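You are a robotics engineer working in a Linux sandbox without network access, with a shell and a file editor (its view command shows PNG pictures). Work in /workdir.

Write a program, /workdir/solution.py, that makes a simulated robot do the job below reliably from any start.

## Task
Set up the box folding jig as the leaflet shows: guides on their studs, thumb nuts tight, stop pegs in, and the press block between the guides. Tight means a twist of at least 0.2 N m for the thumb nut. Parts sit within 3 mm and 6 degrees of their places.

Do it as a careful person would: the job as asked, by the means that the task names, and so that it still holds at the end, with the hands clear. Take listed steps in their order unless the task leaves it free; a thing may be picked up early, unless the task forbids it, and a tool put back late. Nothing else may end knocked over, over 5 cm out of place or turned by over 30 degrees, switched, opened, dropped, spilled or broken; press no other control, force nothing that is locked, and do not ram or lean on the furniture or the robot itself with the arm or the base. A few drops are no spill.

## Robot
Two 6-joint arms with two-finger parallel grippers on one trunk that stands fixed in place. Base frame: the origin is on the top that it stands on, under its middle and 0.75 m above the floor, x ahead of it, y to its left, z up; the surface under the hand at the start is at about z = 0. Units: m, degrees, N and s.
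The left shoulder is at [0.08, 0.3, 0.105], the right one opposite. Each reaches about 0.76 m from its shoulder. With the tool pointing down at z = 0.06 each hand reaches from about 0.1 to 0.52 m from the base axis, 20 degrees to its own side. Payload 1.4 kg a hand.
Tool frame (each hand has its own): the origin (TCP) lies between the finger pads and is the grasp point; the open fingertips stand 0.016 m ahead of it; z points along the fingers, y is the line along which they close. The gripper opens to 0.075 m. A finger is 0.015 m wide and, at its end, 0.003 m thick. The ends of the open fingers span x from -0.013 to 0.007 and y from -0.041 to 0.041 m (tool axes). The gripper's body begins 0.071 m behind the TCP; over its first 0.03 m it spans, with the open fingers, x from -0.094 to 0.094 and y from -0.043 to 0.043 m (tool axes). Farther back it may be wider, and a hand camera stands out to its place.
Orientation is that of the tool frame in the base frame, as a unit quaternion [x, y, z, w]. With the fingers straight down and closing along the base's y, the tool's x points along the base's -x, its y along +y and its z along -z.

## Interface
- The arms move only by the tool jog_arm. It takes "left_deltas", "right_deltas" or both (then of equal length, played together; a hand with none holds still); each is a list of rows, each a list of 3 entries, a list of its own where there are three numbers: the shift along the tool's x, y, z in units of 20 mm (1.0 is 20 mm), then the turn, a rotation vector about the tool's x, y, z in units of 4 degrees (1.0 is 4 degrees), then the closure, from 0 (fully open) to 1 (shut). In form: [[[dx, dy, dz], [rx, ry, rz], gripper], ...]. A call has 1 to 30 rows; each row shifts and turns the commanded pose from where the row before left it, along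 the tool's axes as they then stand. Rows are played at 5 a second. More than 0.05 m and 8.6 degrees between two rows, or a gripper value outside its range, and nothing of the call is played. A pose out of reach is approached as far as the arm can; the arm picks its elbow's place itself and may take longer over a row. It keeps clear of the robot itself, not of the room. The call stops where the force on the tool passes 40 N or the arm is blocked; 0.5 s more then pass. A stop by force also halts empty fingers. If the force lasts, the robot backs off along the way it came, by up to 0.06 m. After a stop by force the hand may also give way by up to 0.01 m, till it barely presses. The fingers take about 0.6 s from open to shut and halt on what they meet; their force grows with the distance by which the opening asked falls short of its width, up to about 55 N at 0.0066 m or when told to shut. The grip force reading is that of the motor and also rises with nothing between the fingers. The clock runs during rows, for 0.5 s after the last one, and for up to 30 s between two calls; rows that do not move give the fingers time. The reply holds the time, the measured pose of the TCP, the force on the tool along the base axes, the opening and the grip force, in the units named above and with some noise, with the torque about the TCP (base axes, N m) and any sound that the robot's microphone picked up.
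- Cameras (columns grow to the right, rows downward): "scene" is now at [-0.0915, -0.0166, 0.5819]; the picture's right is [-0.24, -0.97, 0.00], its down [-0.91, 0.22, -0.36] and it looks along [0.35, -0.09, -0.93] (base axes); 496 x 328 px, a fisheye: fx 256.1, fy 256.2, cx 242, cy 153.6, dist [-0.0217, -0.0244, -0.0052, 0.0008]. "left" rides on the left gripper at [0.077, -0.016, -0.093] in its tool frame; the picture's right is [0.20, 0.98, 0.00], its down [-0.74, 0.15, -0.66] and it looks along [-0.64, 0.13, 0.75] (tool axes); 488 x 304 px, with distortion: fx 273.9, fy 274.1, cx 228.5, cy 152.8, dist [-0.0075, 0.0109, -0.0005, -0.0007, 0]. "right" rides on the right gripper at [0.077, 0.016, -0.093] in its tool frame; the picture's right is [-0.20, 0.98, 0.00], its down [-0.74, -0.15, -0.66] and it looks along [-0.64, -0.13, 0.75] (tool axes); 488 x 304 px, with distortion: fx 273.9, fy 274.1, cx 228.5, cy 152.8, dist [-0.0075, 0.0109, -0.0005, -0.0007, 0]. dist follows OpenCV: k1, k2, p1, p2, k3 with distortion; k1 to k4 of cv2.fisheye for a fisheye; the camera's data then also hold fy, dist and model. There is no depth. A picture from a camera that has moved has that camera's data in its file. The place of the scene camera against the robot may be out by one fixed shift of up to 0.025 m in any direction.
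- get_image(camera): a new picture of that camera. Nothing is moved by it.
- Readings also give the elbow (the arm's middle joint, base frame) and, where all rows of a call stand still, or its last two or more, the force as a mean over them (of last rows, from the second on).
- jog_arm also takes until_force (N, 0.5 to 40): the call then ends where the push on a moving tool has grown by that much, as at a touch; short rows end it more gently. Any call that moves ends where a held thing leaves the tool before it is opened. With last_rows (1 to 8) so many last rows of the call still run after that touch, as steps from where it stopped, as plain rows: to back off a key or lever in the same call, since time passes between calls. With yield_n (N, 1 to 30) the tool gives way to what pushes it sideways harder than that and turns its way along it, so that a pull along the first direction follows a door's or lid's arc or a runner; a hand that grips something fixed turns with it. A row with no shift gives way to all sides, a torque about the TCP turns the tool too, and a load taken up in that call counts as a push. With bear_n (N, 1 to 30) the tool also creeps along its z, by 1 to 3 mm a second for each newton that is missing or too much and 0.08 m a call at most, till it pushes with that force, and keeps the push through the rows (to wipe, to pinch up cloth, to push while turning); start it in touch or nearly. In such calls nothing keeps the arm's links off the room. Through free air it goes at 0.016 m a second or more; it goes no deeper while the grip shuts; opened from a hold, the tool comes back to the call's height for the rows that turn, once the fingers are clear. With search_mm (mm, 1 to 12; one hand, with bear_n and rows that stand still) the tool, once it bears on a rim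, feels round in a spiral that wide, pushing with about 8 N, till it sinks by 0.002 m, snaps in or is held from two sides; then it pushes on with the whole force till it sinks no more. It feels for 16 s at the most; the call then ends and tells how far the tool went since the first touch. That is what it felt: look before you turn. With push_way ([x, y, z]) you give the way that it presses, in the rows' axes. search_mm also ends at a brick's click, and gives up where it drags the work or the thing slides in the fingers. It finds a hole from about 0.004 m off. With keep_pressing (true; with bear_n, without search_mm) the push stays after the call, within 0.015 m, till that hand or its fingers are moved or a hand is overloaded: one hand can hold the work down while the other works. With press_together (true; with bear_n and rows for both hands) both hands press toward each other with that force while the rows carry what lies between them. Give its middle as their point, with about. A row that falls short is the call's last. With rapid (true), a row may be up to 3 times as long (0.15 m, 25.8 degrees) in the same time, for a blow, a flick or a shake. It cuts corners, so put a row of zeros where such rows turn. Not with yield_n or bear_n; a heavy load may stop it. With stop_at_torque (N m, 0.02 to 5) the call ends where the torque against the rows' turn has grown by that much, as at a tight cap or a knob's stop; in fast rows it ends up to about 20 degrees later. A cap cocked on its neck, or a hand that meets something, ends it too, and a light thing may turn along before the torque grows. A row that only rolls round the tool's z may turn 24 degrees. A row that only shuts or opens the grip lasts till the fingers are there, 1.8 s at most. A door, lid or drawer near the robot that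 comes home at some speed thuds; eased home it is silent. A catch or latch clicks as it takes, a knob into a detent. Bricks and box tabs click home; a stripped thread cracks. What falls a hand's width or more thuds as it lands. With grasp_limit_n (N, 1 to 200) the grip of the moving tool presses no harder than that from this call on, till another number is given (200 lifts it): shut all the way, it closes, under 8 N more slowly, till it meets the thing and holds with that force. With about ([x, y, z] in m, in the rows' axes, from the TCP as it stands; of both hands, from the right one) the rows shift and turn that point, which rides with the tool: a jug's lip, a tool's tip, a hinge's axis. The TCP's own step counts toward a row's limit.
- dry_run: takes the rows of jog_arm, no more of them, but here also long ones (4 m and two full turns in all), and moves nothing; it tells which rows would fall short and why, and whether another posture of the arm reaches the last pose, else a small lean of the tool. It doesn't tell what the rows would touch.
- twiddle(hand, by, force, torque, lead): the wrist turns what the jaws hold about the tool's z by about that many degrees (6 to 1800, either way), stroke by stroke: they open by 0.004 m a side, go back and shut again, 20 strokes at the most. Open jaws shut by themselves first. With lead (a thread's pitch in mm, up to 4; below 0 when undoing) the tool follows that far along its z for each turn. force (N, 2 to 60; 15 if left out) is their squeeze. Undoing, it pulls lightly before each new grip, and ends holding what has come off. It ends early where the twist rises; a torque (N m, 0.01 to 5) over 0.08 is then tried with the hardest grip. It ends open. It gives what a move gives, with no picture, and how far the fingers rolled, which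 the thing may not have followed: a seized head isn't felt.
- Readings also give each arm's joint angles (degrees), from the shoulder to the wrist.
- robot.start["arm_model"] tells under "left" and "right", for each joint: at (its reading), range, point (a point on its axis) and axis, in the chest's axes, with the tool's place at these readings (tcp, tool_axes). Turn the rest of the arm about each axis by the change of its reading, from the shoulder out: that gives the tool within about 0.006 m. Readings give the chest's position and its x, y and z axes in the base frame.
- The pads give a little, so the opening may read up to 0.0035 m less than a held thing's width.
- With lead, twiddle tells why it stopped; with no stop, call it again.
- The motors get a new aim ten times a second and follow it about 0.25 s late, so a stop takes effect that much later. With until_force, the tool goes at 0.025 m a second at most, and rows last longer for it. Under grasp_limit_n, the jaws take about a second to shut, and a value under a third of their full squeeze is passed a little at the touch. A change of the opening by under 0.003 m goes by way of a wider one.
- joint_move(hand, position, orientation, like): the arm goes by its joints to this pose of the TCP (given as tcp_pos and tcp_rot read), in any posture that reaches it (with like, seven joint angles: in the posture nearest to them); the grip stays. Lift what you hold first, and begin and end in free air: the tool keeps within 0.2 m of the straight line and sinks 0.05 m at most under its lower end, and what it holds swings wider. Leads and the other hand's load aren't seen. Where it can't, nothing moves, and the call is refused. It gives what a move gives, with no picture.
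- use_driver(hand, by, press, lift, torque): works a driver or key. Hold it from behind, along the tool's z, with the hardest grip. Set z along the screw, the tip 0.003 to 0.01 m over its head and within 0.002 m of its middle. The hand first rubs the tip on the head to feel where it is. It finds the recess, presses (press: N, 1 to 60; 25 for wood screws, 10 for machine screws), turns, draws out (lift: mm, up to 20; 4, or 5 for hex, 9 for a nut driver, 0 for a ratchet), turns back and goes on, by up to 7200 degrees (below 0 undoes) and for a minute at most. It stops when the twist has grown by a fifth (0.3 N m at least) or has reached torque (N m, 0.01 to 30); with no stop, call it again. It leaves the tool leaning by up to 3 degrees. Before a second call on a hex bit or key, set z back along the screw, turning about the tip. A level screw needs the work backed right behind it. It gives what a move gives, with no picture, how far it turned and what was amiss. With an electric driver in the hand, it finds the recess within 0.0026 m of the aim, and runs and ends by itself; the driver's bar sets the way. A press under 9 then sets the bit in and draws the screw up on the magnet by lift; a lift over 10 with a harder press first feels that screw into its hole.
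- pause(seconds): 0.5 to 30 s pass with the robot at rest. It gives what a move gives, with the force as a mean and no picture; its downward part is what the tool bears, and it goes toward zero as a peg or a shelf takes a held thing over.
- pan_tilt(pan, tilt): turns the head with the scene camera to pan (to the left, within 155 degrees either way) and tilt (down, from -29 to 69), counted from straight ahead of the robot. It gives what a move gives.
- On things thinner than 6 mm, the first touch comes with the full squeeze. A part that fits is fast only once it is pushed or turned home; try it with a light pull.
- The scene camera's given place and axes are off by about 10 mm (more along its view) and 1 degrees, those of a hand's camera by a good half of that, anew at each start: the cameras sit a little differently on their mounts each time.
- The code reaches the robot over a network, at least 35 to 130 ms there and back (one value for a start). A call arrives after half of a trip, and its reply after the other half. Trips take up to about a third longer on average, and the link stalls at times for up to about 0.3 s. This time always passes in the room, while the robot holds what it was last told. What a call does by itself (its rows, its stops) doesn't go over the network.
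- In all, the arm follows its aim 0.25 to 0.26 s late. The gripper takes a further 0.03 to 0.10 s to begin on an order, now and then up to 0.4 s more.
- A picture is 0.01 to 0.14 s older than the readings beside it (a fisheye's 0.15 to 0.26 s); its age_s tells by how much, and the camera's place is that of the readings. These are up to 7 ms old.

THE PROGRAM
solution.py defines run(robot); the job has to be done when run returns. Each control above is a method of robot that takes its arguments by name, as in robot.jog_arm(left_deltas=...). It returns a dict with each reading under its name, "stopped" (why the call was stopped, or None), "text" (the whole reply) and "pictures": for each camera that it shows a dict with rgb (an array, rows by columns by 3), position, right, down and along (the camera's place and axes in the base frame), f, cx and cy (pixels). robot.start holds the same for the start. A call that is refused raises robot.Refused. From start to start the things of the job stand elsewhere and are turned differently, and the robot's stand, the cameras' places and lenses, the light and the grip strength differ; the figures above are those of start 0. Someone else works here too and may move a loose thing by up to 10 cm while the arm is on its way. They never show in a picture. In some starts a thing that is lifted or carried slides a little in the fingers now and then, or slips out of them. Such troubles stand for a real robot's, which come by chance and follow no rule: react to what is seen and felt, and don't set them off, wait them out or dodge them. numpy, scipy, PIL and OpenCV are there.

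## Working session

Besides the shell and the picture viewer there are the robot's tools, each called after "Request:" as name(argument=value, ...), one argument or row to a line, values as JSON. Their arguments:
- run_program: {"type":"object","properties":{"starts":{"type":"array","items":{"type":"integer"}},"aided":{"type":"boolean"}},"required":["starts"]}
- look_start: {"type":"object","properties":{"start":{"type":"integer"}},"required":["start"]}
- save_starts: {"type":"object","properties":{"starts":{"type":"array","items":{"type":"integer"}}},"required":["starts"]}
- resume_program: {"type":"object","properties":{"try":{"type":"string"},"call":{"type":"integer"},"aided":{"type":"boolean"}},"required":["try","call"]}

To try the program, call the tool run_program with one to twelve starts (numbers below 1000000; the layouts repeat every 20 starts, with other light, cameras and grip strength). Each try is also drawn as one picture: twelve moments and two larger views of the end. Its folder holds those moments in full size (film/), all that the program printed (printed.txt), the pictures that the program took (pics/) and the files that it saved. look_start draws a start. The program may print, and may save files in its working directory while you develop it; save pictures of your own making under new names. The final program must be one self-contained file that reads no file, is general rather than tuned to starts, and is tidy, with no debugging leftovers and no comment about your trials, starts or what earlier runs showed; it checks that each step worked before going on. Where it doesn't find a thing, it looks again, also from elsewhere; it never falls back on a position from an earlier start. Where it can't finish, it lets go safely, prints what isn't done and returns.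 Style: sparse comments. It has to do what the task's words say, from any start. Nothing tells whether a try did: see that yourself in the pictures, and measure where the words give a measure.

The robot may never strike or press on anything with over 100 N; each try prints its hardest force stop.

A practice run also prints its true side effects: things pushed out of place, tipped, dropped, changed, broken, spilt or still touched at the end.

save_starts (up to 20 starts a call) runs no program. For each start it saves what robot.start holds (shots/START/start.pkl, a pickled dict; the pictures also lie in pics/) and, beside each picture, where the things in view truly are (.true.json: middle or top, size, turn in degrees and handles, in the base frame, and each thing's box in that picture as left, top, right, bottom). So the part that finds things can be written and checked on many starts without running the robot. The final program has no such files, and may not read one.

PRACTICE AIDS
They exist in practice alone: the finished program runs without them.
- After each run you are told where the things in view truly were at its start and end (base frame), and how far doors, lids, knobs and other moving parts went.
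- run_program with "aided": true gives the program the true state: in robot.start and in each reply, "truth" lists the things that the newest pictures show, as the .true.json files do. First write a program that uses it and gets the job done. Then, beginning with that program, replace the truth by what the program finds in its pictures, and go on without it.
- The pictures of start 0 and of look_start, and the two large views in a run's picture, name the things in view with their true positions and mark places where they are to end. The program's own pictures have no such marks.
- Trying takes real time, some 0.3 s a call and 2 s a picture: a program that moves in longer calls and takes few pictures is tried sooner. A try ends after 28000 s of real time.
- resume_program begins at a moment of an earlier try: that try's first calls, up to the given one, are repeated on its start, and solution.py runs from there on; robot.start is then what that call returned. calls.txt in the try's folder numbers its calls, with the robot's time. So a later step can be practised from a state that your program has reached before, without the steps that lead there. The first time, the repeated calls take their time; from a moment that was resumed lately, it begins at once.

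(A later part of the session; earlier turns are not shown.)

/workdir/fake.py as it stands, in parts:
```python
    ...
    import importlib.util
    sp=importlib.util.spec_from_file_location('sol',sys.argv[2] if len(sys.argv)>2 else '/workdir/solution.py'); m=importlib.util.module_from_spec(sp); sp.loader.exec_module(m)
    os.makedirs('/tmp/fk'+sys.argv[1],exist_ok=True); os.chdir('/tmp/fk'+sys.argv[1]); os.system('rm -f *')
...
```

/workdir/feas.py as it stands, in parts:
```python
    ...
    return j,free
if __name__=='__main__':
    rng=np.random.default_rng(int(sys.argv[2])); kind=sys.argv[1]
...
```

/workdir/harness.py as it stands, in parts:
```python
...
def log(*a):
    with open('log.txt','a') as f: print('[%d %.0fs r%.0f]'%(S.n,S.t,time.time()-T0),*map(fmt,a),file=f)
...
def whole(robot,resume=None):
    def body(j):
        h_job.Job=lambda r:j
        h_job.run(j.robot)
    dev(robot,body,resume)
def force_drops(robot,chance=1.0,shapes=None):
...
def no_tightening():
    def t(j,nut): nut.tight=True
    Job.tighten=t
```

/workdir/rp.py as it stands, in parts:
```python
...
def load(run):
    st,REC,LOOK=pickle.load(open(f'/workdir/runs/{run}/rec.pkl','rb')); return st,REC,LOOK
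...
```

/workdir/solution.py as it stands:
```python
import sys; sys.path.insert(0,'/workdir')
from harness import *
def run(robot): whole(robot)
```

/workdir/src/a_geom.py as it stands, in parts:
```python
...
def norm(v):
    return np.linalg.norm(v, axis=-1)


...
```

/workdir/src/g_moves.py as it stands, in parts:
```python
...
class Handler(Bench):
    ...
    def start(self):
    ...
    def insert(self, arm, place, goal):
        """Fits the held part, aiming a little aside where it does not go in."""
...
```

```bash
cd /workdir && cat src/e_plan.py src/f_eyes.py
```

```text
from d_arm import *  # build: drop


# ---------------------------------------------------------------- planning

ROOM = 2 * DEG


class Grip:
    """A way to hold a thing: the tool's pose T in its frame, its width there and the opening around it.

    With the thing turned by rest, the fingertips are at x with their lower corner at the height tip.
    """

    def __init__(self, x, tip, tilt, width, opening, yaw=0.0, rest=np.eye(3), cost=0.0):
        a = tilt * DEG
        lean = frame(rot(-Y * a) @ DOWN, np.multiply((-9 * np.sin(a), 0, 12.7 * np.cos(a) + 6 * abs(np.sin(a))), MM))
        self.T = frame(rest.T) @ flat(x * MM, 0, tip * MM, yaw) @ lean
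        self.width, self.opening = width * MM, opening * MM
        self.cost = cost + (tilt / 22) ** 2


def grips(shape):
    tilts = (0, 6, -6, 12, -12, 18, -18, 24, 30)
    rolls = [(tilt, yaw) for tilt in (0, 18, -18, 36, -36, -40) for yaw in (0, np.pi)]
    if shape is NUT:
        return ([Grip(0, 5.5, tilt, 25.5, 42) for tilt in tilts]
                + [Grip(10.5, -6, tilt, 25.5, 42, yaw, shape.rests[1]) for tilt, yaw in rolls]
                + [Grip(8, -6, tilt, 16.5, 32, yaw + np.pi / 2, shape.rests[1], 2) for tilt, yaw in rolls[:6]]
                + [Grip(0, -13.5, tilt, 25.5, 42, 0, shape.rests[2]) for tilt, _ in rolls[::2]])
    if shape is PEG:
        return ([Grip(0, 11, tilt, 16, 34) for tilt in tilts + (35, 40)]
                + [Grip(17, -5.5, tilt, 16, 34, yaw, shape.rests[1]) for tilt, yaw in rolls]
                + [Grip(11.5, -5, tilt, 41, 56, yaw + np.pi / 2, shape.rests[1], 4) for tilt, yaw in rolls[:6]])
    if shape is BLOCK:
        return [Grip(0, 44, tilt, 36, 60) for tilt in tilts + (35, 40)]
    return [Grip(-45.2, 13.5, tilt, 14, 27, yaw) for yaw in (np.pi / 2, -np.pi / 2) for tilt in tilts]


def spins(shape):
    step = shape.period or 15 * DEG
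    return np.array([flat(0, 0, 0, a) for a in np.arange(0, 2 * np.pi - 1e-6, step)])


def clearance(movers, bodies, enough=0.02):
    """The least distance between two sets of bodies, up to enough."""
    least = enough
    for a in movers:
        for b in bodies:
            if norm(a.centre - b.centre) < a.shape.radius + b.shape.radius + least:
                for one, other in ((a, b), (b, a)):
                    T = inv(other.T) @ one.T
                    middle = apply(T, one.shape.centre)
                    near = [piece for piece in other.shape.pieces
                            if piece.gap(middle[None])[0] < one.shape.radius + least]
                    if near and one.shape.radius < 0.15:
                        points = apply(T, one.shape.skin)
                        least = min(least, *(piece.gap(points).min() for piece in near))
    return least


def strain(arm, poses, rise):
    """What it costs the arm to come down by rise to each of some tool poses; inf where it cannot."""
    q, room = arm.solve(poses)
    ok = room > ROOM
    if ok.any():
        room[ok] = np.minimum(room[ok], arm.solve(flat(0, 0, rise) @ poses[ok], q[ok])[1])
    costs = 3 * np.maximum(1 - room / (8 * DEG), 0) ** 2 + 0.3 * (q[:, 5] / 2) ** 2 + (poses[:, 2, 1] / 0.2) ** 2
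    return np.where(room > ROOM, costs, np.inf)


def stance(arm, poses, costs, opening, obstacles):
    """Of some tool poses the one that is best to reach and has room for the hand: its cost and index, or None."""
    best = None
    for k in np.argsort(costs):
        if costs[k] >= (best[0] if best else np.inf):
            break
        gap = clearance(arm.hand(poses[k], opening), obstacles, 8 * MM)
        if gap > 2 * MM:
            cost = costs[k] + 3 * max(1 - gap / (8 * MM), 0) ** 2
            best = min(best or (cost, k), (cost, k))
    return best


def sweep(arm, grip, point, obstacles):
    """The longest run of headings, clockwise, through which the hand can turn a nut at a point."""
    out = point - apply(arm.base, arm.chain.points[0])
    yaws = np.arctan2(out[1], out[0]) + np.arange(120, -121, -6) * DEG
    poses = np.array([flat(*point, yaw) @ grip.T for yaw in yaws])
    q, room = arm.solve(poses)
    q, high = arm.solve(flat(0, 0, THREAD_TOP - NUT_SEAT) @ poses, q)
    room = np.minimum(room, high) * (q[:, 2] > 43 * DEG)
    best = run = []
    for yaw, T, margin in zip(yaws, poses, room):
        free = margin > 2.5 * DEG and clearance(arm.hand(T, grip.opening), obstacles, 4 * MM) > 2.3 * MM
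        run = run + [yaw] if free else []
        best = max(best, run, key=len)
    return best


def route(arm, goal, width, obstacles, margin=10 * MM):
    """Joint angles from here to the goal, swung up at the shoulder just enough to pass over everything."""
    def movers(q):
        T = arm.pose(q)
        return arm.hand(T, width) + ([Body(arm.held.shape, T @ arm.grip)] if arm.held else [])

    def lifted(q, height):
        for _ in range(40):
            if min(apply(body.T, body.shape.points)[:, 2].min() for body in movers(q)) >= height:
                break
            q = q - DEG * SHOULDER
        return q

    count = int(np.abs((goal - arm.q) * (1, 1, 1, 0.5, 0.5, 0.3)).max() / (2.5 * DEG)) + 2
    far = norm((arm.pose(goal) - arm.pose())[:2, 3]) > 0.06
    for height in np.arange(60 if far and not arm.held else 20, 111, 10) * MM:
        path = [lifted(q, height) for q in np.linspace(arm.q, goal, count)]
        if all(clearance(movers(q), obstacles, margin) >= margin for q in path):
            break
    return np.array(path + [goal])
from e_plan import *  # build: drop


# ---------------------------------------------------------------- knowing where things are

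RESTING = spread(10, 10, 0.5, 0.4, 0.4, 10)
ROUGH = spread(10, 10, 2, 1, 1, 10)
SEATED = spread(0.4, 0.4, 0.3, 0.3, 0.3, 2)
UNSURE = spread(3, 3, 4, 4, 4, 5)
LEANING = spread(10, 10, 10, 12, 12, 12)
HELD = spread(1.2, 0.4, 1.2, 1, 3, 1)
SHOVED = spread(15, 15, 1, 0.2, 0.2, 3)
NARROW, WIDE = (16, 9, 5, 3, 3), (60, 45, 30, 20, 12, 8, 5, 3, 3)


class Bench:
    """The robot's picture of the table: the parts, the arms and the means to update them."""

    def __init__(self, robot):
        self.robot, self.arms = robot, []
        self.parts = ([Body(GUIDES[colour], name=colour + " guide") for colour in GUIDES for _ in range(2)]
                      + [Body(BLOCK, name="press block")] + [Body(NUT, name="thumb nut") for _ in range(4)]
                      + [Body(PEG, name="stop peg") for _ in range(2)])

    def call(self, control, **arguments):
        reply = getattr(self.robot, control)(**arguments)
        if control != "get_image":
            for arm in self.arms:
                arm.note(reply)
                if arm.held:
                    arm.held.T = arm.pose() @ arm.grip
        return reply

    def picture(self, camera):
        return View(self.call("get_image", camera=camera)["pictures"][camera])

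    def known(self):
        return FIXED + [part for part in self.parts if part.found]

    def landmarks(self):
        return [MAT] + [part for part in self.parts if part.home is not None and part.shape.period]

    def obstacles(self, *besides):
        return [body for body in self.known() + [TABLE, LEAFLET] if body not in besides and body is not MAT]

    @staticmethod
    def region(view, x, y, heights):
        """The part of a picture that shows the space over a rectangle about the plate's middle."""
        grid = np.linspace(-1, 1, 25)
        seen = apply(inv(view.T), [(min(a * x, 0.16), b * y, z) for a in grid for b in grid for z in heights])
        mask = np.zeros(view.size[::-1], np.uint8)
        if (seen[:, 2] > 0.01).sum() > 2:
            corners = np.clip(view.lens(seen[seen[:, 2] > 0.01]), -3000, 3000)
            cv2.fillConvexPoly(mask, cv2.convexHull(corners.astype(np.int32)), 1)
        return mask

    def evidence(self, view, shape, others):
        """Above 0 where the picture has the shape's colour, 0 where it may be something else."""
        evidence = 2 * view.maps[shape.colour] - 1
        if shape.colour in WARM:
            sure = np.maximum(self.region(view, 0.155, 0.365, [BOARD_TOP]), view.maps["gold"] * (shape is not BLOCK))
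            evidence = np.minimum(evidence, sure)
        others = [body for body in others if body not in FIXED]
        return evidence * self.region(view, 0.25, 0.48, [0, 0.03]) * (1 - paint(view, others, 2))

    def relocate(self, view, part, hands):
        """Looks all over a picture for a part."""
        others = [body for body in self.known() if body is not part] + hands
        evidence = self.evidence(view, part.shape, others)
        slack = 0.5 * view.fisheye
        starts = []
        for score, area, T in search(view, part.shape, evidence, tumbled=part.shape is PEG or not view.fisheye):
            fresh = all(norm(offset(T, other) * np.repeat([30, 2], 3)) > 0.8 for other in starts)
            likely = len(starts) < 6 and fresh and score > (0.4 - slack) * area
            if likely and self.alone(view, Body(part.shape, T), evidence):
                starts.append(T)
        ways = [(ROUGH, (4, 3, 3), 1.0)] if view.fisheye else [(ROUGH, (12, 7, 4, 3), 1.0), (LEANING, WIDE[3:], 0.85)]
        best, camera = 0.0, view.T
        for T in starts:
            for doubt, reaches, weight in ways:
                probe = Body(part.shape, T)
                _, tally = fit(view, spread(*[0.01] * 6), [probe], others + [probe], {probe: doubt}, reaches=reaches)
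                view.T = camera
                samples, fitting = tally.get(probe, (0, 0))
                score, area, _ = slide(view, probe, evidence, 1)
                merit = (score + slack * area) * fitting / (samples + 1) * weight * (1 if T[2, 2] > 0.9 else 0.9)
                if merit > best and fitting > (0.4 if view.fisheye else 0.6) * samples and self.possible(probe):
                    best, part.T = merit, probe.T
        if best:
            part.found, part.close = True, not view.fisheye
        return best > 0

    @staticmethod
    def possible(body):
        """Whether a body lies on or a little above what is under it."""
        points = apply(body.T, body.shape.pieces[0].points)
        return -4 * MM < min(z - ground(x, y) for x, y, z in points) < 50 * MM

    @staticmethod
    def alone(view, probe, evidence):
        """Whether the colour ends at the outline, as it would not on a bigger thing."""
        near, far = (2, 4) if view.fisheye else (5, 9)
        around = paint(view, [probe], far) > paint(view, [probe], near)
        return (evidence[around] > 0).mean() < 0.3

    def find_plate(self):
        """Sets the world frame by the green mat, as the scene camera sees it."""
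        for pan, tilt in ((3, 50), (20, 50), (-15, 55)):
            self.call("pan_tilt", pan=pan, tilt=tilt)
            self.call("pause", seconds=0.5)
            view = self.picture("scene")
            _, labels, stats, _ = cv2.connectedComponentsWithStats((view.maps["green"] > 0.5).astype(np.uint8))
            for k in 1 + np.argsort(-stats[1:, 4])[:3]:
                points = view.on_plane(np.argwhere(labels == k)[:, ::-1].astype(float), PLATE_TOP)
                (x, y), sides, turn = cv2.minAreaRect(points[:, :2].astype(np.float32))
                if 0.1 < min(sides) and max(sides) < 0.17:
                    self.scene_base = inv(flat(x, y, 0, wrap(turn * DEG, np.pi / 2)))
                    return view
        raise Trouble("the jig plate was not found")

    def survey(self, view=None):
        """Finds the loose parts in a picture of the scene camera."""
        view = view or self.picture("scene")
        given = view.T
        view.T = self.scene_base @ given
        hands = [body for arm in self.arms for body in arm.hand()]
        fit(view, spread(12, 12, 12, 1.5, 1.5, 2), [BOARD] + self.landmarks(), FIXED + self.landmarks()[1:] + hands,
            reaches=(8, 6, 4, 3, 3))
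        self.scene_base = view.T @ inv(given)
        for part in self.parts:
            if part.found and not part.tight:
                count, share = colour_share(view, part, self.known() + hands)
                if count >= 10 and share < (0.6 if part.home is None else 0.25):
                    part.found, part.place, part.home = False, None, None
        for part in self.parts:
            if not part.found:
                self.relocate(view, part, hands)
        return view

    def look(self, arm, doubts=None, reaches=NARROW, sought=None):
        """Fits the arm's pose, what it holds and the parts nearby to a picture of its camera.

        doubts overrides how well parts are known; the sought part is looked for all over if it is not seen.
        """
        view = self.picture(arm.side)
        if arm.mount_cov[0, 0] > (0.25 * MM) ** 2 and not arm.held and arm.width > 0.01:
            self.fit_mount(arm, view)
        expected = {part: self.expectation(arm, part) for part in self.parts}
        expected.update({part: (expected[part][0], doubt) for part, doubt in (doubts or {}).items()})
        cov = self.match(arm, view, expected, reaches, sought)
        if cov is None and arm.calibrated:
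            arm.cov[:6, :6] += SHOVED
            cov = self.match(arm, view, expected, WIDE, sought)
        if cov is None:
            arm.calibrated = False
            raise Lost(f"the {arm.side} camera does not find the jig")
        arm.learn(view.T, cov)
        if arm.held:
            if arm.held.seen:
                arm.grip = inv(arm.pose()) @ arm.held.T
                if norm(offset(arm.grip, arm.taken) / np.repeat([2 * MM, 4 * DEG], 3)) > 1:
                    arm.taken = arm.grip
            arm.held.T = arm.pose() @ arm.grip

    @staticmethod
    def expectation(arm, part):
        """Where a part should be, and the covariance of that."""
        if part is arm.held:
            return arm.pose() @ arm.taken, turned(HELD, arm.pose())
        if part.home is not None:
            return part.home, SEATED
        T = settled(part.shape, part.T)
        return T, UNSURE if T is part.T else RESTING

    def match(self, arm, view, expected, reaches, sought):
        """Fits a view and marks the parts seen in it. Gives its covariance, or None if the jig does not fit."""
        prior, J = arm.camera()
        left_out = []
        for first in (True, False):
            view.T, hand = prior, arm.hand()[:2]
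            for part in self.parts:
                part.T, part.seen = expected[part][0], False
            near = [part for part in self.parts if part.found and part not in left_out and sees(view, part)
                    and norm(part.centre - prior[:3, 3]) < 0.22 + part.shape.radius]
            covs, tally = fit(view, J @ arm.cov @ J.T, [MAT, BOARD, PLATE, RACK] + near, self.known() + hand,
                              {part: expected[part][1] for part in near}, hand + [arm.held] * bool(arm.held), reaches)
            self.view, self.tally = view, tally  # build: drop
            marks = [tally[body] for body in self.landmarks() if body in tally]
            if not any(fitting > max(0.55 * samples, 20 if arm.calibrated else 50) for samples, fitting in marks):
                if not arm.calibrated or sum(samples for samples, _ in marks) > 80:
                    for part in near:
                        part.T = expected[part][0]
                    return None
            missing = [part for part in near if not self.confirm(view, part, tally, hand)]
            unseen = [part for part in near if not part.seen and part is not arm.held]
            for part in unseen:
                part.T = expected[part][0]
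            if not first:
                break
            left_out = [part for part in unseen if tally[part][1] > 5]
            for part in missing + [sought] * bool(sought and not sought.seen):
                part.found = part.home is not None or part is arm.held
            regained = [part for part in sorted(self.parts, key=lambda part: part is not sought)
                        if not part.found and self.relocate(view, part, hand)]
            for part in regained:
                expected[part] = self.expectation(arm, part)
            if not left_out and not regained:
                break
            left_out = [part for part in left_out if part not in regained]
        return covs[view]

    def confirm(self, view, part, tally, hand):
        """Marks a part as seen if the fit found it. False if it should be in plain sight and is not."""
        count, share = colour_share(view, part, self.known() + hand)
        samples, fitting = tally.get(part, (0, 0))
        part.seen = samples >= 20 and fitting > 0.5 * samples and share > 0.7
        part.close |= part.seen and samples >= 40
        radius = part.shape.radius * view.f[0] / norm(part.centre - view.T[:3, 3])
        hidden = count < 0.6 * radius ** 2 or not view.inside(view.project(part.centre), 15)[0]
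        return part.seen or hidden or share > 0.6

    def fit_mount(self, arm, view):
        """Finds from the fingers' outlines how the camera sits on the hand."""
        view.T = arm.mount
        fingers = arm.hand(np.eye(4))[:2]
        coarse = (40, 30, 20, 12) if arm.mount_cov[0, 0] > (3 * MM) ** 2 else ()
        covs, tally = fit(view, arm.mount_cov, fingers, fingers, reaches=coarse + (8, 5, 3, 3))
        if all(fitting > 0.4 * samples for samples, fitting in tally.values()):
            arm.mount, arm.mount_cov = view.T, covs[view]
```

```bash
cd /workdir && cat src/g_moves.py src/h_job.py
```

```text
from f_eyes import *  # build: drop


# ---------------------------------------------------------------- handling

def log(*a):  # build: drop
    pass  # build: drop


class Handler(Bench):
    """Moves of one arm: going, taking, fitting and letting go."""

    def start(self):
        if not self.arms:
            self.find_plate()
            self.arms = [Arm(self.call, side, self.robot.start, self.scene_base) for side in ("left", "right")]
        for arm in self.arms:
            arm.anchor()
            arm.follow([arm.q - 3 * DEG * SHOULDER, self.parking(arm)], width=SPAN)
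            arm.parked = True
        self.survey()

    @staticmethod
    def parking(arm):
        side = 1 if arm.side == "left" else -1
        return arm.chain.inverse(frame(rot(Z * side * 0.5) @ DOWN, (0.28, side * 0.43, 0.135)))[0]

    def park(self, *arms):
        for arm in arms or self.arms:
            if not arm.parked:
                self.travel(arm, self.parking(arm))
                arm.parked = True

    def engage(self, arm):
        """Clears the table for an arm. True if it had yet to be calibrated."""
        self.park(*(other for other in self.arms if other is not arm))
        arm.anchor()
        fresh = not arm.calibrated
        if fresh:
            self.calibrate(arm)
        return fresh

    def travel(self, arm, q, width=None):
        """Goes to joint angles over whatever is in the way."""
        span = arm.width if width is None else max(arm.width, width)
        arm.follow(route(arm, q, span, self.obstacles(arm.held)), width=width)

    def visit(self, arm, point, distance, roll=0.0, width=SPAN):
        """Goes where the hand's camera sees a point well. False if there is no such place."""
        choices = [(yaw, tilt) for yaw in np.arange(-180, 180, 15) for tilt in (0, 10, -10, 20, 30, 40)]
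        poses = np.array([frame(rot(Z * yaw * DEG) @ rot(-Y * tilt * DEG) @ DOWN, point) @ flat(0.012, 0, -distance)
                          for yaw, tilt in choices])
        q, room = arm.solve(poses)
        costs = (np.array(choices)[:, 1] / 15) ** 2 + (q[:, 5] - roll) ** 2 * 3
        for k in np.argsort(costs):
            if room[k] > ROOM and clearance(arm.hand(poses[k], width), self.obstacles(arm.held)) > 12 * MM:
                self.travel(arm, q[k], width)
                return True
        return False

    def calibrate(self, arm):
        """Learns the arm's errors from three views of the mat."""
        views = 0
        for roll, width in ((-1.2, SPAN), (0.0, 0.03), (1.2, 0.055), (0.6, SPAN), (-0.6, 0.04), (0.0, SPAN)):
            if self.visit(arm, MAT.centre, 0.11 - 0.01 * views, roll if arm.side == "left" else -roll, width):
                with suppress(Lost):
                    self.look(arm, reaches=WIDE[2 * (views > 1):])
                    views += 1
            if views == 3:
                arm.calibrated = True
                return
        raise Trouble(f"the {arm.side} camera did not find the mat")

    @staticmethod
    def above(arm, T, rise):
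        """Joint angles that put the tool about rise over a pose."""
        path = arm.line(shifted(T, Z * rise), arm.solve(T)[0])
        short = T[2, 3] + rise - arm.pose(path[-1])[2, 3]
        return path[-1] - SHOULDER * short / norm((inv(arm.base) @ T)[:2, 3] - arm.chain.points[0, :2])

    @staticmethod
    def reach(arm, goal, tolerance=2 * MM, tries=2):
        """Goes straight to a tool pose and corrects what the friction leaves."""
        for _ in range(tries):
            arm.follow(arm.line(goal), 0.08)
            if norm(offset(goal, arm.pose())[:3]) < tolerance:
                break

    @staticmethod
    def rise(arm, height, width=None):
        """Sets the fingers, if asked, and goes straight up."""
        path = arm.line(shifted(arm.pose(), Z * height))
        short = arm.pose()[2, 3] + height - arm.pose(path[-1])[2, 3]
        path = np.vstack([path, path[-1] - SHOULDER * short / 0.45])
        arm.follow(path, 0.08, width=width, jaws_first=width is not None)

    def examine(self, arm, part, distance=0.08, roll=0.0):
        """Looks at a part from close by. False if the camera cannot get there."""
        if not any(self.visit(arm, part.centre, away, roll) for away in (distance, 0.11)):
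            return False
        self.look(arm, sought=part)
        part.close = True
        return True

    def pick(self, arm, part, grip, turn):
        """Takes a part. False if a closer look calls for a new plan."""
        before, rough = part.T, not part.close

        def goal():
            return part.T @ turn @ grip.T

        def height():
            return apply(part.T, part.shape.points)[:, 2].max() + 24 * MM

        def astray():
            d = offset(part.T, before)
            swing = norm(d[3:]) if part.shape.period else angle(part.T[:3, 2], before[:3, 2])
            return (not part.found or norm(d[:3]) > 12 * MM or swing > 12 * DEG
                    or clearance(arm.hand(goal(), grip.opening), self.obstacles(part), ROOM) < 0.5 * MM)

        steep, roll = angle(goal()[:3, 2], -Z) > 32 * DEG, arm.solve(goal())[0][5]
        if (rough or steep) and self.examine(arm, part, 0.08 if rough else 0.05, roll) and (rough or astray()):
            return False
        self.travel(arm, self.above(arm, goal(), height() - goal()[2, 3]), grip.opening)
        self.look(arm, sought=None if steep else part)
        if astray():
            return False
        for _ in range(3):
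            self.reach(arm, goal())
            self.look(arm)
            log("at part", offset(goal(), arm.pose()), part.seen)  # build: drop
            if astray() or norm(offset(goal(), arm.pose())[:3]) < 2.5 * MM:
                break
        if astray() or norm(offset(goal(), arm.pose())[:3]) > 5 * MM:
            self.rise(arm, height() - arm.pose()[2, 3])
            return False
        part.T = part.T @ turn
        self.grasp(arm, part, grip)
        return True

    def grasp(self, arm, part, grip):
        """Shuts the fingers, which centre the part between them, and lifts it."""
        height = arm.pose()[2, 3]
        nominal = inv(grip.T)
        d = offset(inv(arm.pose()) @ part.T, nominal)
        middle = apply(inv(arm.pose()), part.centre)
        arm.taken = moved(nominal, np.r_[0, 0, 0, 0, d[4], 0])
        arm.taken[[0, 2], 3] += (middle - apply(arm.taken, part.shape.centre))[[0, 2]]
        arm.held, arm.grip = part, arm.taken
        self.rise(arm, 24 * MM, 0.0)
        log("width", arm.width, "rose", arm.pose()[2, 3] - height)  # build: drop
        if not -4.5 * MM < arm.width - grip.width < 3 * MM or arm.pose()[2, 3] < height + 10 * MM:
            if arm.width > 3 * MM:
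                self.reach(arm, shifted(arm.pose(), Z * (height - arm.pose()[2, 3])), tries=1)
            self.release(arm, 25 * MM)
            part.close = False
            raise Trouble(f"the {part.name} was not lifted")

    @staticmethod
    def trim(arm, point, aim):
        """Brings a point of the held part over an aim by the wrist's joints alone."""
        for _ in range(3):
            here = apply(arm.held.T, point)
            miss = (aim - here)[:2]
            log("trim", miss * 1000)  # build: drop
            if norm(miss) < 0.6 * MM:
                break
            arm.follow([arm.q + np.r_[0, 0, 0, np.linalg.solve(arm.jacobian(here)[:2, 3:5], miss), 0]])

    def watch(self, arm):
        """Looks at the held part, more widely if it has slid in the fingers."""
        self.look(arm)
        if not arm.held.seen:
            self.look(arm, {arm.held: turned(spread(6, 0.7, 6, 2, 15, 2), arm.pose())}, WIDE[1:])
        if not arm.held.seen:
            raise Trouble(f"the {arm.held.name} does not sit in the fingers as it should")

    def enter(self, arm, goal, tip, entry, bias):
        """Aims the held part and lowers it past an entry by the shoulder alone, which keeps the aim.

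        True if it sank.
        """
        part = arm.held
        hover = shifted(goal, Z * (entry + 4 * MM))
        slack = 2.5 * MM if part.shape is BLOCK and entry > 0.02 else 0.7 * MM
        self.reach(arm, hover @ inv(arm.grip), 3 * MM)
        for _ in range(3):
            self.watch(arm)
            here = apply(part.T, tip)
            drift = arm.jacobian(here)[:3, 1]
            aim = apply(goal, tip) + Z * entry + bias
            aim = aim + drift / drift[2] * (here[2] - aim[2])
            miss = norm((aim - here)[:2])
            log("hover", offset(part.T, goal), "miss", (aim - here)[:2] * 1000, "grip", offset(arm.grip, arm.taken))  # build: drop
            if miss > 4 * MM or norm(offset(part.T, goal)[3:5]) > 3 * DEG:
                self.reach(arm, hover @ inv(arm.grip), 3 * MM)
                continue
            if miss > slack:
                self.trim(arm, tip, aim)
            if miss < max(slack, 2 * MM):
                break
        log("MISS", (aim - apply(part.T, tip))[:2] * 1000)  # build: drop
        depth = part.T[2, 3] - goal[2, 3] - entry + 9 * MM
        arm.follow([arm.q - SHOULDER * depth / drift[2]], 0.03, free=False)
        log("sunk", part.name, offset(part.T, goal), arm.force)  # build: drop
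        return part.T[2, 3] - goal[2, 3] < entry - 3.5 * MM

    def insert(self, arm, place, goal):
        """Fits the held part, aiming a little aside where it does not go in."""
        for attempt in range(7):
            bias = rot(Z * attempt * 2.4) @ X * 1.3 * MM * (attempt > 1)
            if all(self.enter(arm, goal, place.tip, entry, bias) for entry in place.entries) and self.lower(arm, goal):
                return
            self.rise(arm, goal[2, 3] + place.entry + 7 * MM - arm.held.T[2, 3])
        raise Trouble(f"the {arm.held.name} did not go into its place")

    @staticmethod
    def lower(arm, goal):
        """Presses the held part lightly down to a pose. True if it got there."""
        for push in (3 * MM, 8 * MM):
            if arm.held.T[2, 3] - goal[2, 3] > 1 * MM:
                arm.follow(arm.line(shifted(goal, -Z * push) @ inv(arm.grip)), 0.04, free=False)
                log("seat", offset(arm.held.T, goal), arm.force)  # build: drop
            if arm.held.T[2, 3] - goal[2, 3] < 2 * MM:
                return True
        return False

    def release(self, arm, height):
        arm.held = None
        self.rise(arm, height, min(max(arm.width, 8 * MM) + 12 * MM, SPAN))

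    def put(self, arm, place, turn):
        """Sets the held part at a place, lets go and looks how it sits. False if it was not seen again."""
        part, goal = arm.held, place.T @ turn
        if norm(offset(part.T, goal)[[0, 1, 5]] / (8 * MM, 8 * MM, 8 * DEG)) > 1:
            self.travel(arm, self.above(arm, goal @ inv(arm.grip), place.entry + 16 * MM))
        self.watch(arm)
        if place.entry:
            self.insert(arm, place, goal)
        else:
            self.lower(arm, goal)
        top = apply(part.T, part.shape.points)[:, 2].max()
        self.release(arm, top + 20 * MM - arm.pose()[2, 3])
        last, roll = None, arm.q[5]
        for swing in (0, 1, -1):
            if not swing or self.visit(arm, apply(place.T, part.shape.centre), 0.07, roll + swing * 1.2, 0.06):
                part.T, part.found = goal, True
                self.look(arm, {part: UNSURE}, sought=part)
                log("put", place.name, part.seen, offset(part.T, goal))  # build: drop
                if part.seen and part.shape is BLOCK:
                    self.look(arm)
                    log("put", place.name, part.seen, offset(part.T, goal))  # build: drop
                if part.seen:
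                    last = part.T
                    if place.has(part) or not place.entry or norm(offset(part.T, goal)[:3]) > 0.02:
                        break
        part.T, part.found = goal if last is None else last, True
        part.seen = last is not None
        return part.seen
from g_moves import *  # build: drop


# ---------------------------------------------------------------- the job

SPOTS = [(-85, -85), (-85, 65), (85, -65), (85, 85), (0, 0), (-45, -210), (-45, -290), (-120, -175), (-120, 180),
         (-45, 210), (-45, 290), (65, 210), (65, 290), (65, -260)]
LIGHT_GRIP = 23.5 * MM
TIGHT = 0.48  # N m as read: well above the 0.2 asked for plus the joints' friction


class Winder:
    """The arm, grip and headings with which a nut on its stud is turned in the longest strokes."""

    def __init__(self, arms, nut, obstacles):
        options = [(arm, grip, sweep(arm, grip, np.r_[nut.home[:2, 3], NUT_SEAT], obstacles))
                   for arm in arms for grip in (Grip(0, 8, tilt, 25.5, 39) for tilt in range(14, 30, 3))]
        self.arm, self.grip, self.yaws = max(options, key=lambda option: len(option[2]) - option[1].cost
                                             - 4 * option[0].parked)
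        self.nut = nut
        if len(self.yaws) < 10:
            raise Trouble("there is no room to turn it")

    def pose(self, yaw):
        return flat(*self.nut.home[:3, 3], yaw) @ self.grip.T

    def yaw(self):
        middle = np.mean(self.yaws)
        return middle + wrap(heading(self.arm.pose() @ inv(self.grip.T)) - middle)

    def arc(self, end):
        yaws = np.linspace(self.yaw(), end, int(abs(end - self.yaw()) / (5 * DEG)) + 2)[1:]
        return self.arm.solve([self.pose(yaw) for yaw in yaws])[0]

    def count(self, turns):
        """Notes how many turns the nut has yet to go."""
        self.nut.turns = turns
        self.nut.home = flat(*self.nut.home[:2, 3], np.clip(NUT_SEAT + PITCH * turns, NUT_SEAT, THREAD_TOP))

    def go_round(self, yaw):
        """Brings the open fingers round to a heading, with the nut midway between them."""
        if abs(yaw - self.yaw()) > 3 * DEG or self.arm.width < self.grip.opening - 3 * MM:
            self.arm.follow(self.arc(yaw), turn=110 * DEG, width=self.grip.opening, jaws_first=True)
        for _ in range(4):
            miss = (inv(self.arm.pose()) @ self.pose(yaw))[:3, 3]
            log("round", miss * 1000)  # build: drop
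            if norm(miss / (3.5 * MM, 2.2 * MM, 3.5 * MM)) < 1:
                return
            self.arm.follow(self.arm.line(self.pose(yaw)), 0.08)
        if norm(miss) > 5 * MM:
            raise Trouble("the fingers did not come round it")

    def stroke(self):
        """Turns the nut with a grip so light that it slips once the nut is down."""
        self.go_round(self.yaws[0])
        begin = self.yaw()
        with suppress(Slip):
            end = max(self.yaws[-1], begin - self.nut.turns * 2 * np.pi - 20 * DEG)
            self.arm.follow(self.arc(end), turn=110 * DEG, width=LIGHT_GRIP, jaws_first=True, free=False)
        self.count(self.nut.turns - (begin - self.yaw()) / (2 * np.pi))
        log("turned", np.degrees(begin - self.yaw()), self.nut.turns, self.arm.force, self.arm.torque, self.arm.width)  # build: drop

    def twist(self):
        """Turns on in small steps with the full grip. True if the nut got tight."""
        yaw = min(np.mean(self.yaws) + 24 * DEG, self.yaws[0])
        self.go_round(yaw)
        with suppress(Slip):
            self.arm.jaws(0.0)
            for step in range(1, 13):
                self.arm.play(np.array([self.arc(yaw - step * 4 * DEG)[-1] + self.arm.lead.mean(0)] * 2), [1.0] * 2)
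                log("twist", step, self.arm.force, self.arm.torque, self.arm.width)  # build: drop
                if self.arm.torque[2] > TIGHT:
                    return True
        return False


class Job(Handler):
    def spots(self, shape, rests, besides=None):
        """Free places to set a thing down at."""
        others = [body for body in self.known() if body not in (BOARD, PLATE, MAT, besides)]
        places = []
        for rest in rests:
            if shape is PEG and rest[2, 2] > 0.9:
                places += [peg_hole("holder", x, y) for x, y in HOLDER_HOLES]
                continue
            period = shape.period if abs(rest[2, 2]) > 0.9 else 2 * np.pi
            yaws = np.arange(0, period - 0.1 if period else 0.1, np.pi / 2 if shape.period else np.pi / 4)
            places += [Place("spot", shape, resting(shape, rot(Z * yaw) @ rest, x * MM, y * MM))
                       for x, y in SPOTS for yaw in yaws]
        return [place for place in places
                if clearance([Body(shape, place.T)], [b for b in others if b is not RACK or not place.entry]) > 8 * MM
                and np.ptp([ground(*p[:2]) for p in apply(place.T, shape.points)]) == 0]

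    def holds(self, stop, options, besides):
        """For each arm and grip that can serve a place: the cost and the thing's turn about its axis."""
        turns, obstacles, found = spins(stop.shape), self.obstacles(*besides), {}
        poses = np.array([stop.T @ turns @ grip.T for grip in options])
        level = (np.abs(poses[..., 2, 1]) < (0.5 if stop.shape.period else 0.2)) & (poses[..., 2, 2] < -0.55)
        for arm in self.arms if level.any() else ():
            costs = np.full(level.shape, np.inf)
            costs[level] = strain(arm, poses[level], min(stop.entry, 0.03) + 8 * MM)
            for grip, its_poses, its_costs in zip(options, poses, costs):
                best = stance(arm, its_poses, its_costs, grip.opening, obstacles)
                if best:
                    found[arm, grip] = best[0] + grip.cost / 2 + 0.1 * arm.parked, turns[best[1]]
        return found

    def plan(self, place, parts):
        """The first leg of the cheapest way for one of the parts to a place, by way of spots if need be."""
        shape, options, table = place.shape, grips(place.shape), {}
        only = parts[0] if len(parts) == 1 else None

        def serving(stop, part=only):
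            if stop not in table:
                table[stop] = self.holds(stop, options, [part])
            return table[stop]

        def extend(ways, stop):
            found = [(cost + here[key][0] + there[0], serving(stop),
                      first or (part, *key, here[key][1], stop, there[1]), part)
                     for cost, here, first, part in ways for key, there in serving(stop).items() if key in here]
            return sorted(found, key=lambda way: way[0])[:1]

        ways = [(0.0, serving(Place("", shape, part.T, [4]), part), None, part) for part in parts]
        lowest = min(part.T[2, 2] for part in parts)
        rests = [rest for rest in shape.rests if shape is PEG or rest[2, 2] > min(lowest - 0.5, 0.9)]
        done, stops = extend(ways, place), None
        for relays in (1, 2, 3):
            if done and done[0][0] < 5 * relays:
                break
            stops = stops or self.spots(shape, rests, only)
            ways = [(way[0] + 3, *way[1:]) for stop in stops for way in extend(ways, stop)]
            done = sorted(done + extend(ways, place), key=lambda way: way[0])
        if not done:
            return None
        log("plan", place.name, done[0][0], done[0][2][1].side, done[0][2][4].name, done[0][2][4].T[:3, 3] * 1000, done[0][2][2].cost)  # build: drop
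        return done[0][2]

    def seek(self, found):
        """Looks over the table, from above and then with the hands' cameras, until found() holds."""
        if not found():
            self.park()
            self.survey()
        for arm, side in zip(self.arms, (1, -1)):
            for x, y in ((0, 260), (-70, 70), (70, 70), (-110, 260), (90, 260), (0, 370), (-190, 120)):
                if not found():
                    self.engage(arm)
                    if self.visit(arm, np.multiply((x, side * y, 20), MM), 0.09):
                        self.look(arm)

    def candidates(self, place):
        """The loose parts for a place; only the nearest if that one is in the way there."""
        def loose():
            return [part for part in self.parts if part.shape is place.shape and part.found and part.home is None]

        def distance(part):
            return norm(part.centre - apply(place.T, part.shape.centre))

        self.seek(loose)
        if not loose():
            raise Trouble("the part was not found")
        nearest = min(loose(), key=distance)
        return [nearest] if distance(nearest) < 0.04 + 2 * nearest.shape.radius else loose()

    def occupant(self, place):
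        """The part that is in a place, if any."""
        for part in self.parts:
            if part.place is None and part.seen and place.has(part):
                part.place, part.home, part.turns = place, place.T, (THREAD_TOP - NUT_SEAT) / PITCH + 0.1
            if part.place is place:
                return part
        return None

    def fill(self, place):
        """Brings a part to its place."""
        for _ in range(12):
            if self.occupant(place):
                return
            parts = self.candidates(place)
            way = self.plan(place, parts)
            if not way:
                for part in parts:
                    arm = self.arms[int(part.centre[1] < 0)]
                    self.engage(arm)
                    self.examine(arm, part)
                raise Trouble(f"no way to take the {parts[0].name} to its place")
            part, arm, grip, turn, stop, final = way
            if not self.engage(arm) and self.pick(arm, part, grip, turn) and not self.put(arm, stop, final):
                self.park()
                self.survey()
                part.seen = part.found and place.has(part)
        raise Trouble("it did not get there")

    def gauge(self, winder):
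        """Looks how high the nut stands, and corrects the count of turns if that is far out."""
        nut = winder.nut
        self.look(winder.arm, {nut: spread(0.5, 0.5, 2, 1, 1, 1)})
        log("nut", nut.seen, nut.T[2, 3] * 1000, nut.home[2, 3] * 1000, self.truth(nut))  # build: drop
        agrees = not nut.seen or abs(nut.T[2, 3] - nut.home[2, 3]) < 1.8 * MM
        if not agrees:
            winder.count((min(nut.T[2, 3], THREAD_TOP) - NUT_SEAT) / PITCH)
        return agrees

    def tighten(self, nut):
        """Runs a nut down its stud and twists it tight."""
        winder = Winder(self.arms, nut, self.obstacles(nut))
        arm, start = winder.arm, winder.yaws[0]
        log("sweep", arm.side, winder.grip.cost, np.degrees([start, winder.yaws[-1]]))  # build: drop
        self.engage(arm)
        self.travel(arm, self.above(arm, winder.pose(start), 20 * MM), winder.grip.opening)
        self.gauge(winder)
        self.reach(arm, winder.pose(start))
        for stroke in range(45):
            if nut.turns > 0:
                winder.go_round(start)
                if stroke % 2 == 0:
                    self.gauge(winder)
                winder.stroke()
                continue
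            nut.tight = winder.twist()
            arm.jaws(winder.grip.opening)
            nut.tight &= self.gauge(winder)
            if nut.tight:
                self.rise(arm, 22 * MM)
                return
            winder.count(max(nut.turns, 0.3))
        raise Trouble("it did not get tight")

    def recover(self):
        """Frees the hands after a failed step: what is held is set down, and what was dropped is looked for."""
        for arm in self.arms:
            part = arm.held
            if part and arm.width < 3 * MM:
                part.found, arm.held = False, None
            if arm.held:
                self.rise(arm, 15 * MM)
                self.set_aside(arm)
            elif not arm.parked:
                gripping = 3 * MM < arm.width < 0.03 and not part
                self.rise(arm, max(0.1 - arm.pose()[2, 3], 5 * MM), arm.width + 8 * MM if gripping else None)
                if part:
                    arm.anchor()
                    if self.visit(arm, np.r_[part.centre[:2], 0.03], 0.1, arm.q[5]):
                        self.look(arm, sought=part)
                    self.seek(lambda: part.found)

    def set_aside(self, arm):
        """Puts the held part down at the nearest free spot, else right where it is."""
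        part = arm.held
        turns, obstacles = spins(part.shape), self.obstacles(part)
        rest = max(part.shape.rests, key=lambda rest: rest[2] @ part.T[2, :3])
        for spot in sorted(self.spots(part.shape, [rest], part), key=lambda spot: norm(spot.T[:2, 3] - part.T[:2, 3])):
            poses = spot.T @ turns @ inv(arm.grip)
            best = not spot.entry and stance(arm, poses, strain(arm, poses, 20 * MM), arm.width + 12 * MM, obstacles)
            if best:
                goal = spot.T @ turns[best[1]]
                self.travel(arm, self.above(arm, poses[best[1]], 16 * MM))
                break
        else:
            goal = resting(part.shape, part.T[:3, :3], *part.centre[:2])
        self.lower(arm, goal)
        self.release(arm, 45 * MM)
        part.close = False

    def attempt(self, step, *arguments):
        """Does a step, with fresh starts after trouble. Gives the last trouble if it never worked."""
        trouble = None
        for _ in range(7):
            try:
                if trouble:
                    self.recover()
                step(*arguments)
                return None
            except (Trouble, self.robot.Refused) as error:
                log("TROUBLE", error)  # build: drop
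                trouble = str(error)
        return trouble

    def complete(self, place):
        self.fill(place)
        part = self.occupant(place)
        if part.shape is NUT and not part.tight:
            self.tighten(part)

    def done(self, place):
        part = self.occupant(place)
        return bool(part) and (part.tight or part.shape is not NUT)

    def inspect(self):
        self.park()
        self.survey()

    def leave(self):
        self.recover()
        self.park()


def run(robot):
    job = Job(robot)
    trouble = job.attempt(job.start)
    for _ in range(3):
        for place in PLACES:
            trouble = trouble or job.attempt(job.complete, place)
        trouble = trouble or job.attempt(job.inspect)
        if trouble or all(job.done(place) for place in PLACES):
            break
    if trouble:
        print("Stopped:", trouble)
        job.attempt(job.leave)
    undone = [place.name for place in PLACES if not job.done(place)]
    print("Not done: " + ", ".join(undone) if undone else "The jig is set up.")
```

```bash
cd /workdir && cat > build.py <<'EOF'
import re,sys,glob
HEAD='''"""Sets up the box folding jig: guides, thumb nuts, stop pegs and the press block.

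The things are modelled as convex solids and fitted to the edges in the pictures. Each picture of a hand's camera also
corrects that arm's pose, so that the parts can be aimed at their studs and holes.
"""
'''
def build():
    out=[]
    for f in sorted(glob.glob('/workdir/src/[a-h]_*.py')):
        lines=[l.rstrip() for l in open(f) if '# build: drop' not in l]
        out.append('\n'.join(lines).strip('\n'))
    text=HEAD+'\n\n\n'.join(out)+'\n'
    text=re.sub(r'\n{4,}','\n\n\n',text)
    text=re.sub(r'(# -{20,}.*)\n\n\n+',r'\1\n\n',text)
    return text
if __name__=='__main__':
    t=build(); open(sys.argv[1] if len(sys.argv)>1 else '/workdir/solution.py','w').write(t)
    compile(t,'s','exec'); print(len(t.split('\n')),'lines; longest',max(map(len,t.split('\n'))))
EOF
python build.py /tmp/built.py; grep -n "log(" /tmp/built.py
python - <<'EOF'
import pickle,numpy as np
for k in range(20):
    s=pickle.load(open(f'/workdir/shots/{k}/start.pkl','rb'))
    print(k,s['left_tcp_pos'],s['right_tcp_pos'],s['head pan, tilt'], np.round(s['pictures']['scene']['f'],1))
EOF
cat feas.py
```

```text
1746 lines; longest 120
0 [0.3995, 0.2927, 0.1143] [0.4001, -0.2924, 0.1221] [-13.6, 68.8] 256.1
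1 [0.3994, 0.2915, 0.1256] [0.3983, -0.292, 0.1268] [11.1, 39.4] 256.1
2 [0.4, 0.2923, 0.1157] [0.4009, -0.2936, 0.1227] [-11.5, 68.8] 256.1
3 [0.3974, 0.2929, 0.1093] [0.3996, -0.2925, 0.1222] [11.6, 36.5] 256.1
4 [0.4002, 0.2928, 0.1154] [0.3986, -0.2929, 0.1228] [13.6, 68.8] 256.1
5 [0.3992, 0.2923, 0.1152] [0.4012, -0.2925, 0.1223] [22.9, 61.0] 256.1
6 [0.3991, 0.2912, 0.1092] [0.3986, -0.293, 0.1219] [15.2, 59.2] 256.1
7 [0.3999, 0.2928, 0.121] [0.3965, -0.2927, 0.1274] [-4.8, 44.7] 256.1
8 [0.4, 0.2919, 0.1154] [0.4001, -0.292, 0.1222] [13.8, 33.9] 256.1
9 [0.4004, 0.292, 0.1156] [0.3998, -0.292, 0.1223] [21.9, 66.4] 256.1
10 [0.3986, 0.2929, 0.1155] [0.4006, -0.2936, 0.1224] [28.3, 47.4] 256.1
11 [0.4005, 0.2918, 0.1155] [0.4004, -0.2925, 0.1228] [-3.7, 40.5] 256.1
12 [0.4009, 0.2922, 0.1133] [0.3982, -0.2929, 0.126] [-15.1, 39.0] 256.1
13 [0.4003, 0.2918, 0.1251] [0.3979, -0.2933, 0.1265] [-3.4, 32.3] 256.1
14 [0.4001, 0.2919, 0.1156] [0.3995, -0.2928, 0.1228] [-8.1, 51.0] 256.1
15 [0.3992, 0.2921, 0.1148] [0.3994, -0.2925, 0.1221] [1.0, 50.6] 256.1
16 [0.3994, 0.2914, 0.1165] [0.4004, -0.2923, 0.1226] [24.9, 44.5] 256.1
17 [0.3984, 0.2924, 0.1159] [0.4001, -0.2925, 0.1231] [24.1, 68.8] 256.1
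18 [0.3996, 0.2922, 0.1115] [0.399, -0.2923, 0.1229] [-8.8, 54.0] 256.1
19 [0.4007, 0.293, 0.1157] [0.3999, -0.2933, 0.1225] [24.9, 68.8] 256.1
"""Offline: can the planner serve random tumbled parts?"""
from harness import *
import h_job
h_job.log=lambda *a:None
d=pickle.load(open('/workdir/shots/7/start.pkl','rb'))
def world(P,upto):
    j=Job(None); j.arms=[Arm(None,s,d,flat(-P[0],-P[1],0)) for s in('left','right')]
    free=list(j.parts)
    for pl in PLACES[:upto]:
        p=next(p for p in free if p.shape is pl.shape); free.remove(p); p.T=pl.T if p.shape is not NUT else shifted(pl.T,-Z*0.006); p.home=p.T; p.place=pl; p.found=True
    at={GUIDES['blue']:[(68,211),(68,308)],GUIDES['yellow']:[(-57,209),(-57,312)],NUT:[(-48,y) for y in(-187,-239,-291,-343)],PEG:list(HOLDER_HOLES),BLOCK:[(70,-260)]}
    for p in free:
        x,y=at[p.shape].pop(); p.T=resting(p.shape,rot(Z*np.pi),x*MM,y*MM); p.found=True
    return j,free
if __name__=='__main__':
    rng=np.random.default_rng(int(sys.argv[2])); kind=sys.argv[1]
    if kind=='plain':
        for P in ((.365,.055),(.315,.105),(.365,.005),(.365,.105),(.315,.005),(.375,-.005)):
            out=[]
            for k,pl in enumerate(PLACES):
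                j,free=world(P,k); w=j.plan(pl,[p for p in free if p.shape is pl.shape])
                out.append('NONE' if not w else w[1].side[0]+'%.0f'%(22*w[2].cost**.5)+('' if w[4] is pl else '*'))
                if pl.shape is NUT:
                    j,free=world(P,k+1); n=j.occupant(pl); W=Winder(j.arms,n,j.obstacles(n)); out[-1]+='/%s%.0f:%d'%(W.arm.side[0],22*W.grip.cost**.5,6*(len(W.yaws)-1))
            print(P,*out)
        sys.exit()
    for t in range(int(sys.argv[3])):
        P=[(.365,.055),(.365,.055),(.365,.055),(.315,.105),(.365,.005)][rng.integers(5)]
        k={'peg':rng.integers(8,10),'side':rng.integers(4,8),'flip':rng.integers(4,8),'nut':rng.integers(4,8),'guide':rng.integers(0,4)}[kind]
        j,free=world(P,k); pl=PLACES[k]; p=next(p for p in free if p.shape is pl.shape)
        rest=p.shape.rests[{'peg':1,'side':1,'flip':2,'nut':0,'guide':0}[kind]]
        while True:
            x,y=rng.uniform(-.15,.15),rng.uniform(-.3,.14)+0.15*(kind=='guide'); yaw=rng.uniform(0,360); p.T=resting(p.shape,rot(Z*yaw*DEG)@rest,x,y)
            if np.ptp([ground(*q[:2]) for q in apply(p.T,p.shape.points)])==0 and clearance([p],[b for b in j.obstacles(p) if b not in(BOARD,PLATE,TABLE)])>0: break
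        t0=time.time(); w=j.plan(pl,[p])
        print(P,pl.name,'at %.0f %.0f yaw %.0f gap %.0f'%(x*1000,y*1000,yaw,1000*clearance([p],[b for b in j.obstacles(p) if b not in(BOARD,TABLE) and (b is not PLATE or p.centre[2]<0.025)])),'NONE' if not w else (w[1].side,w[4].name,round(w[2].cost,1)),'%.1fs'%(time.time()-t0),flush=True)
```

```bash
cd /workdir && cat >> harness.py <<'EOF'
def which(robot):
    h=np.array(robot.start['head pan, tilt'])
    return int(np.argmin([norm(h-pickle.load(open(f'/workdir/shots/{k}/start.pkl','rb'))['head pan, tilt']) for k in range(20)]))
EOF
cat > solution.py <<'EOF'
import sys; sys.path.insert(0,'/workdir')
from harness import *
def run(robot):
    k=which(robot); log('layout',k)
    if k in (8,9,10,11,17,18):
        no_tightening(); force_drops(robot,0.5)
    whole(robot)
EOF
python -c "import solution"
```

```text
(no output)
```

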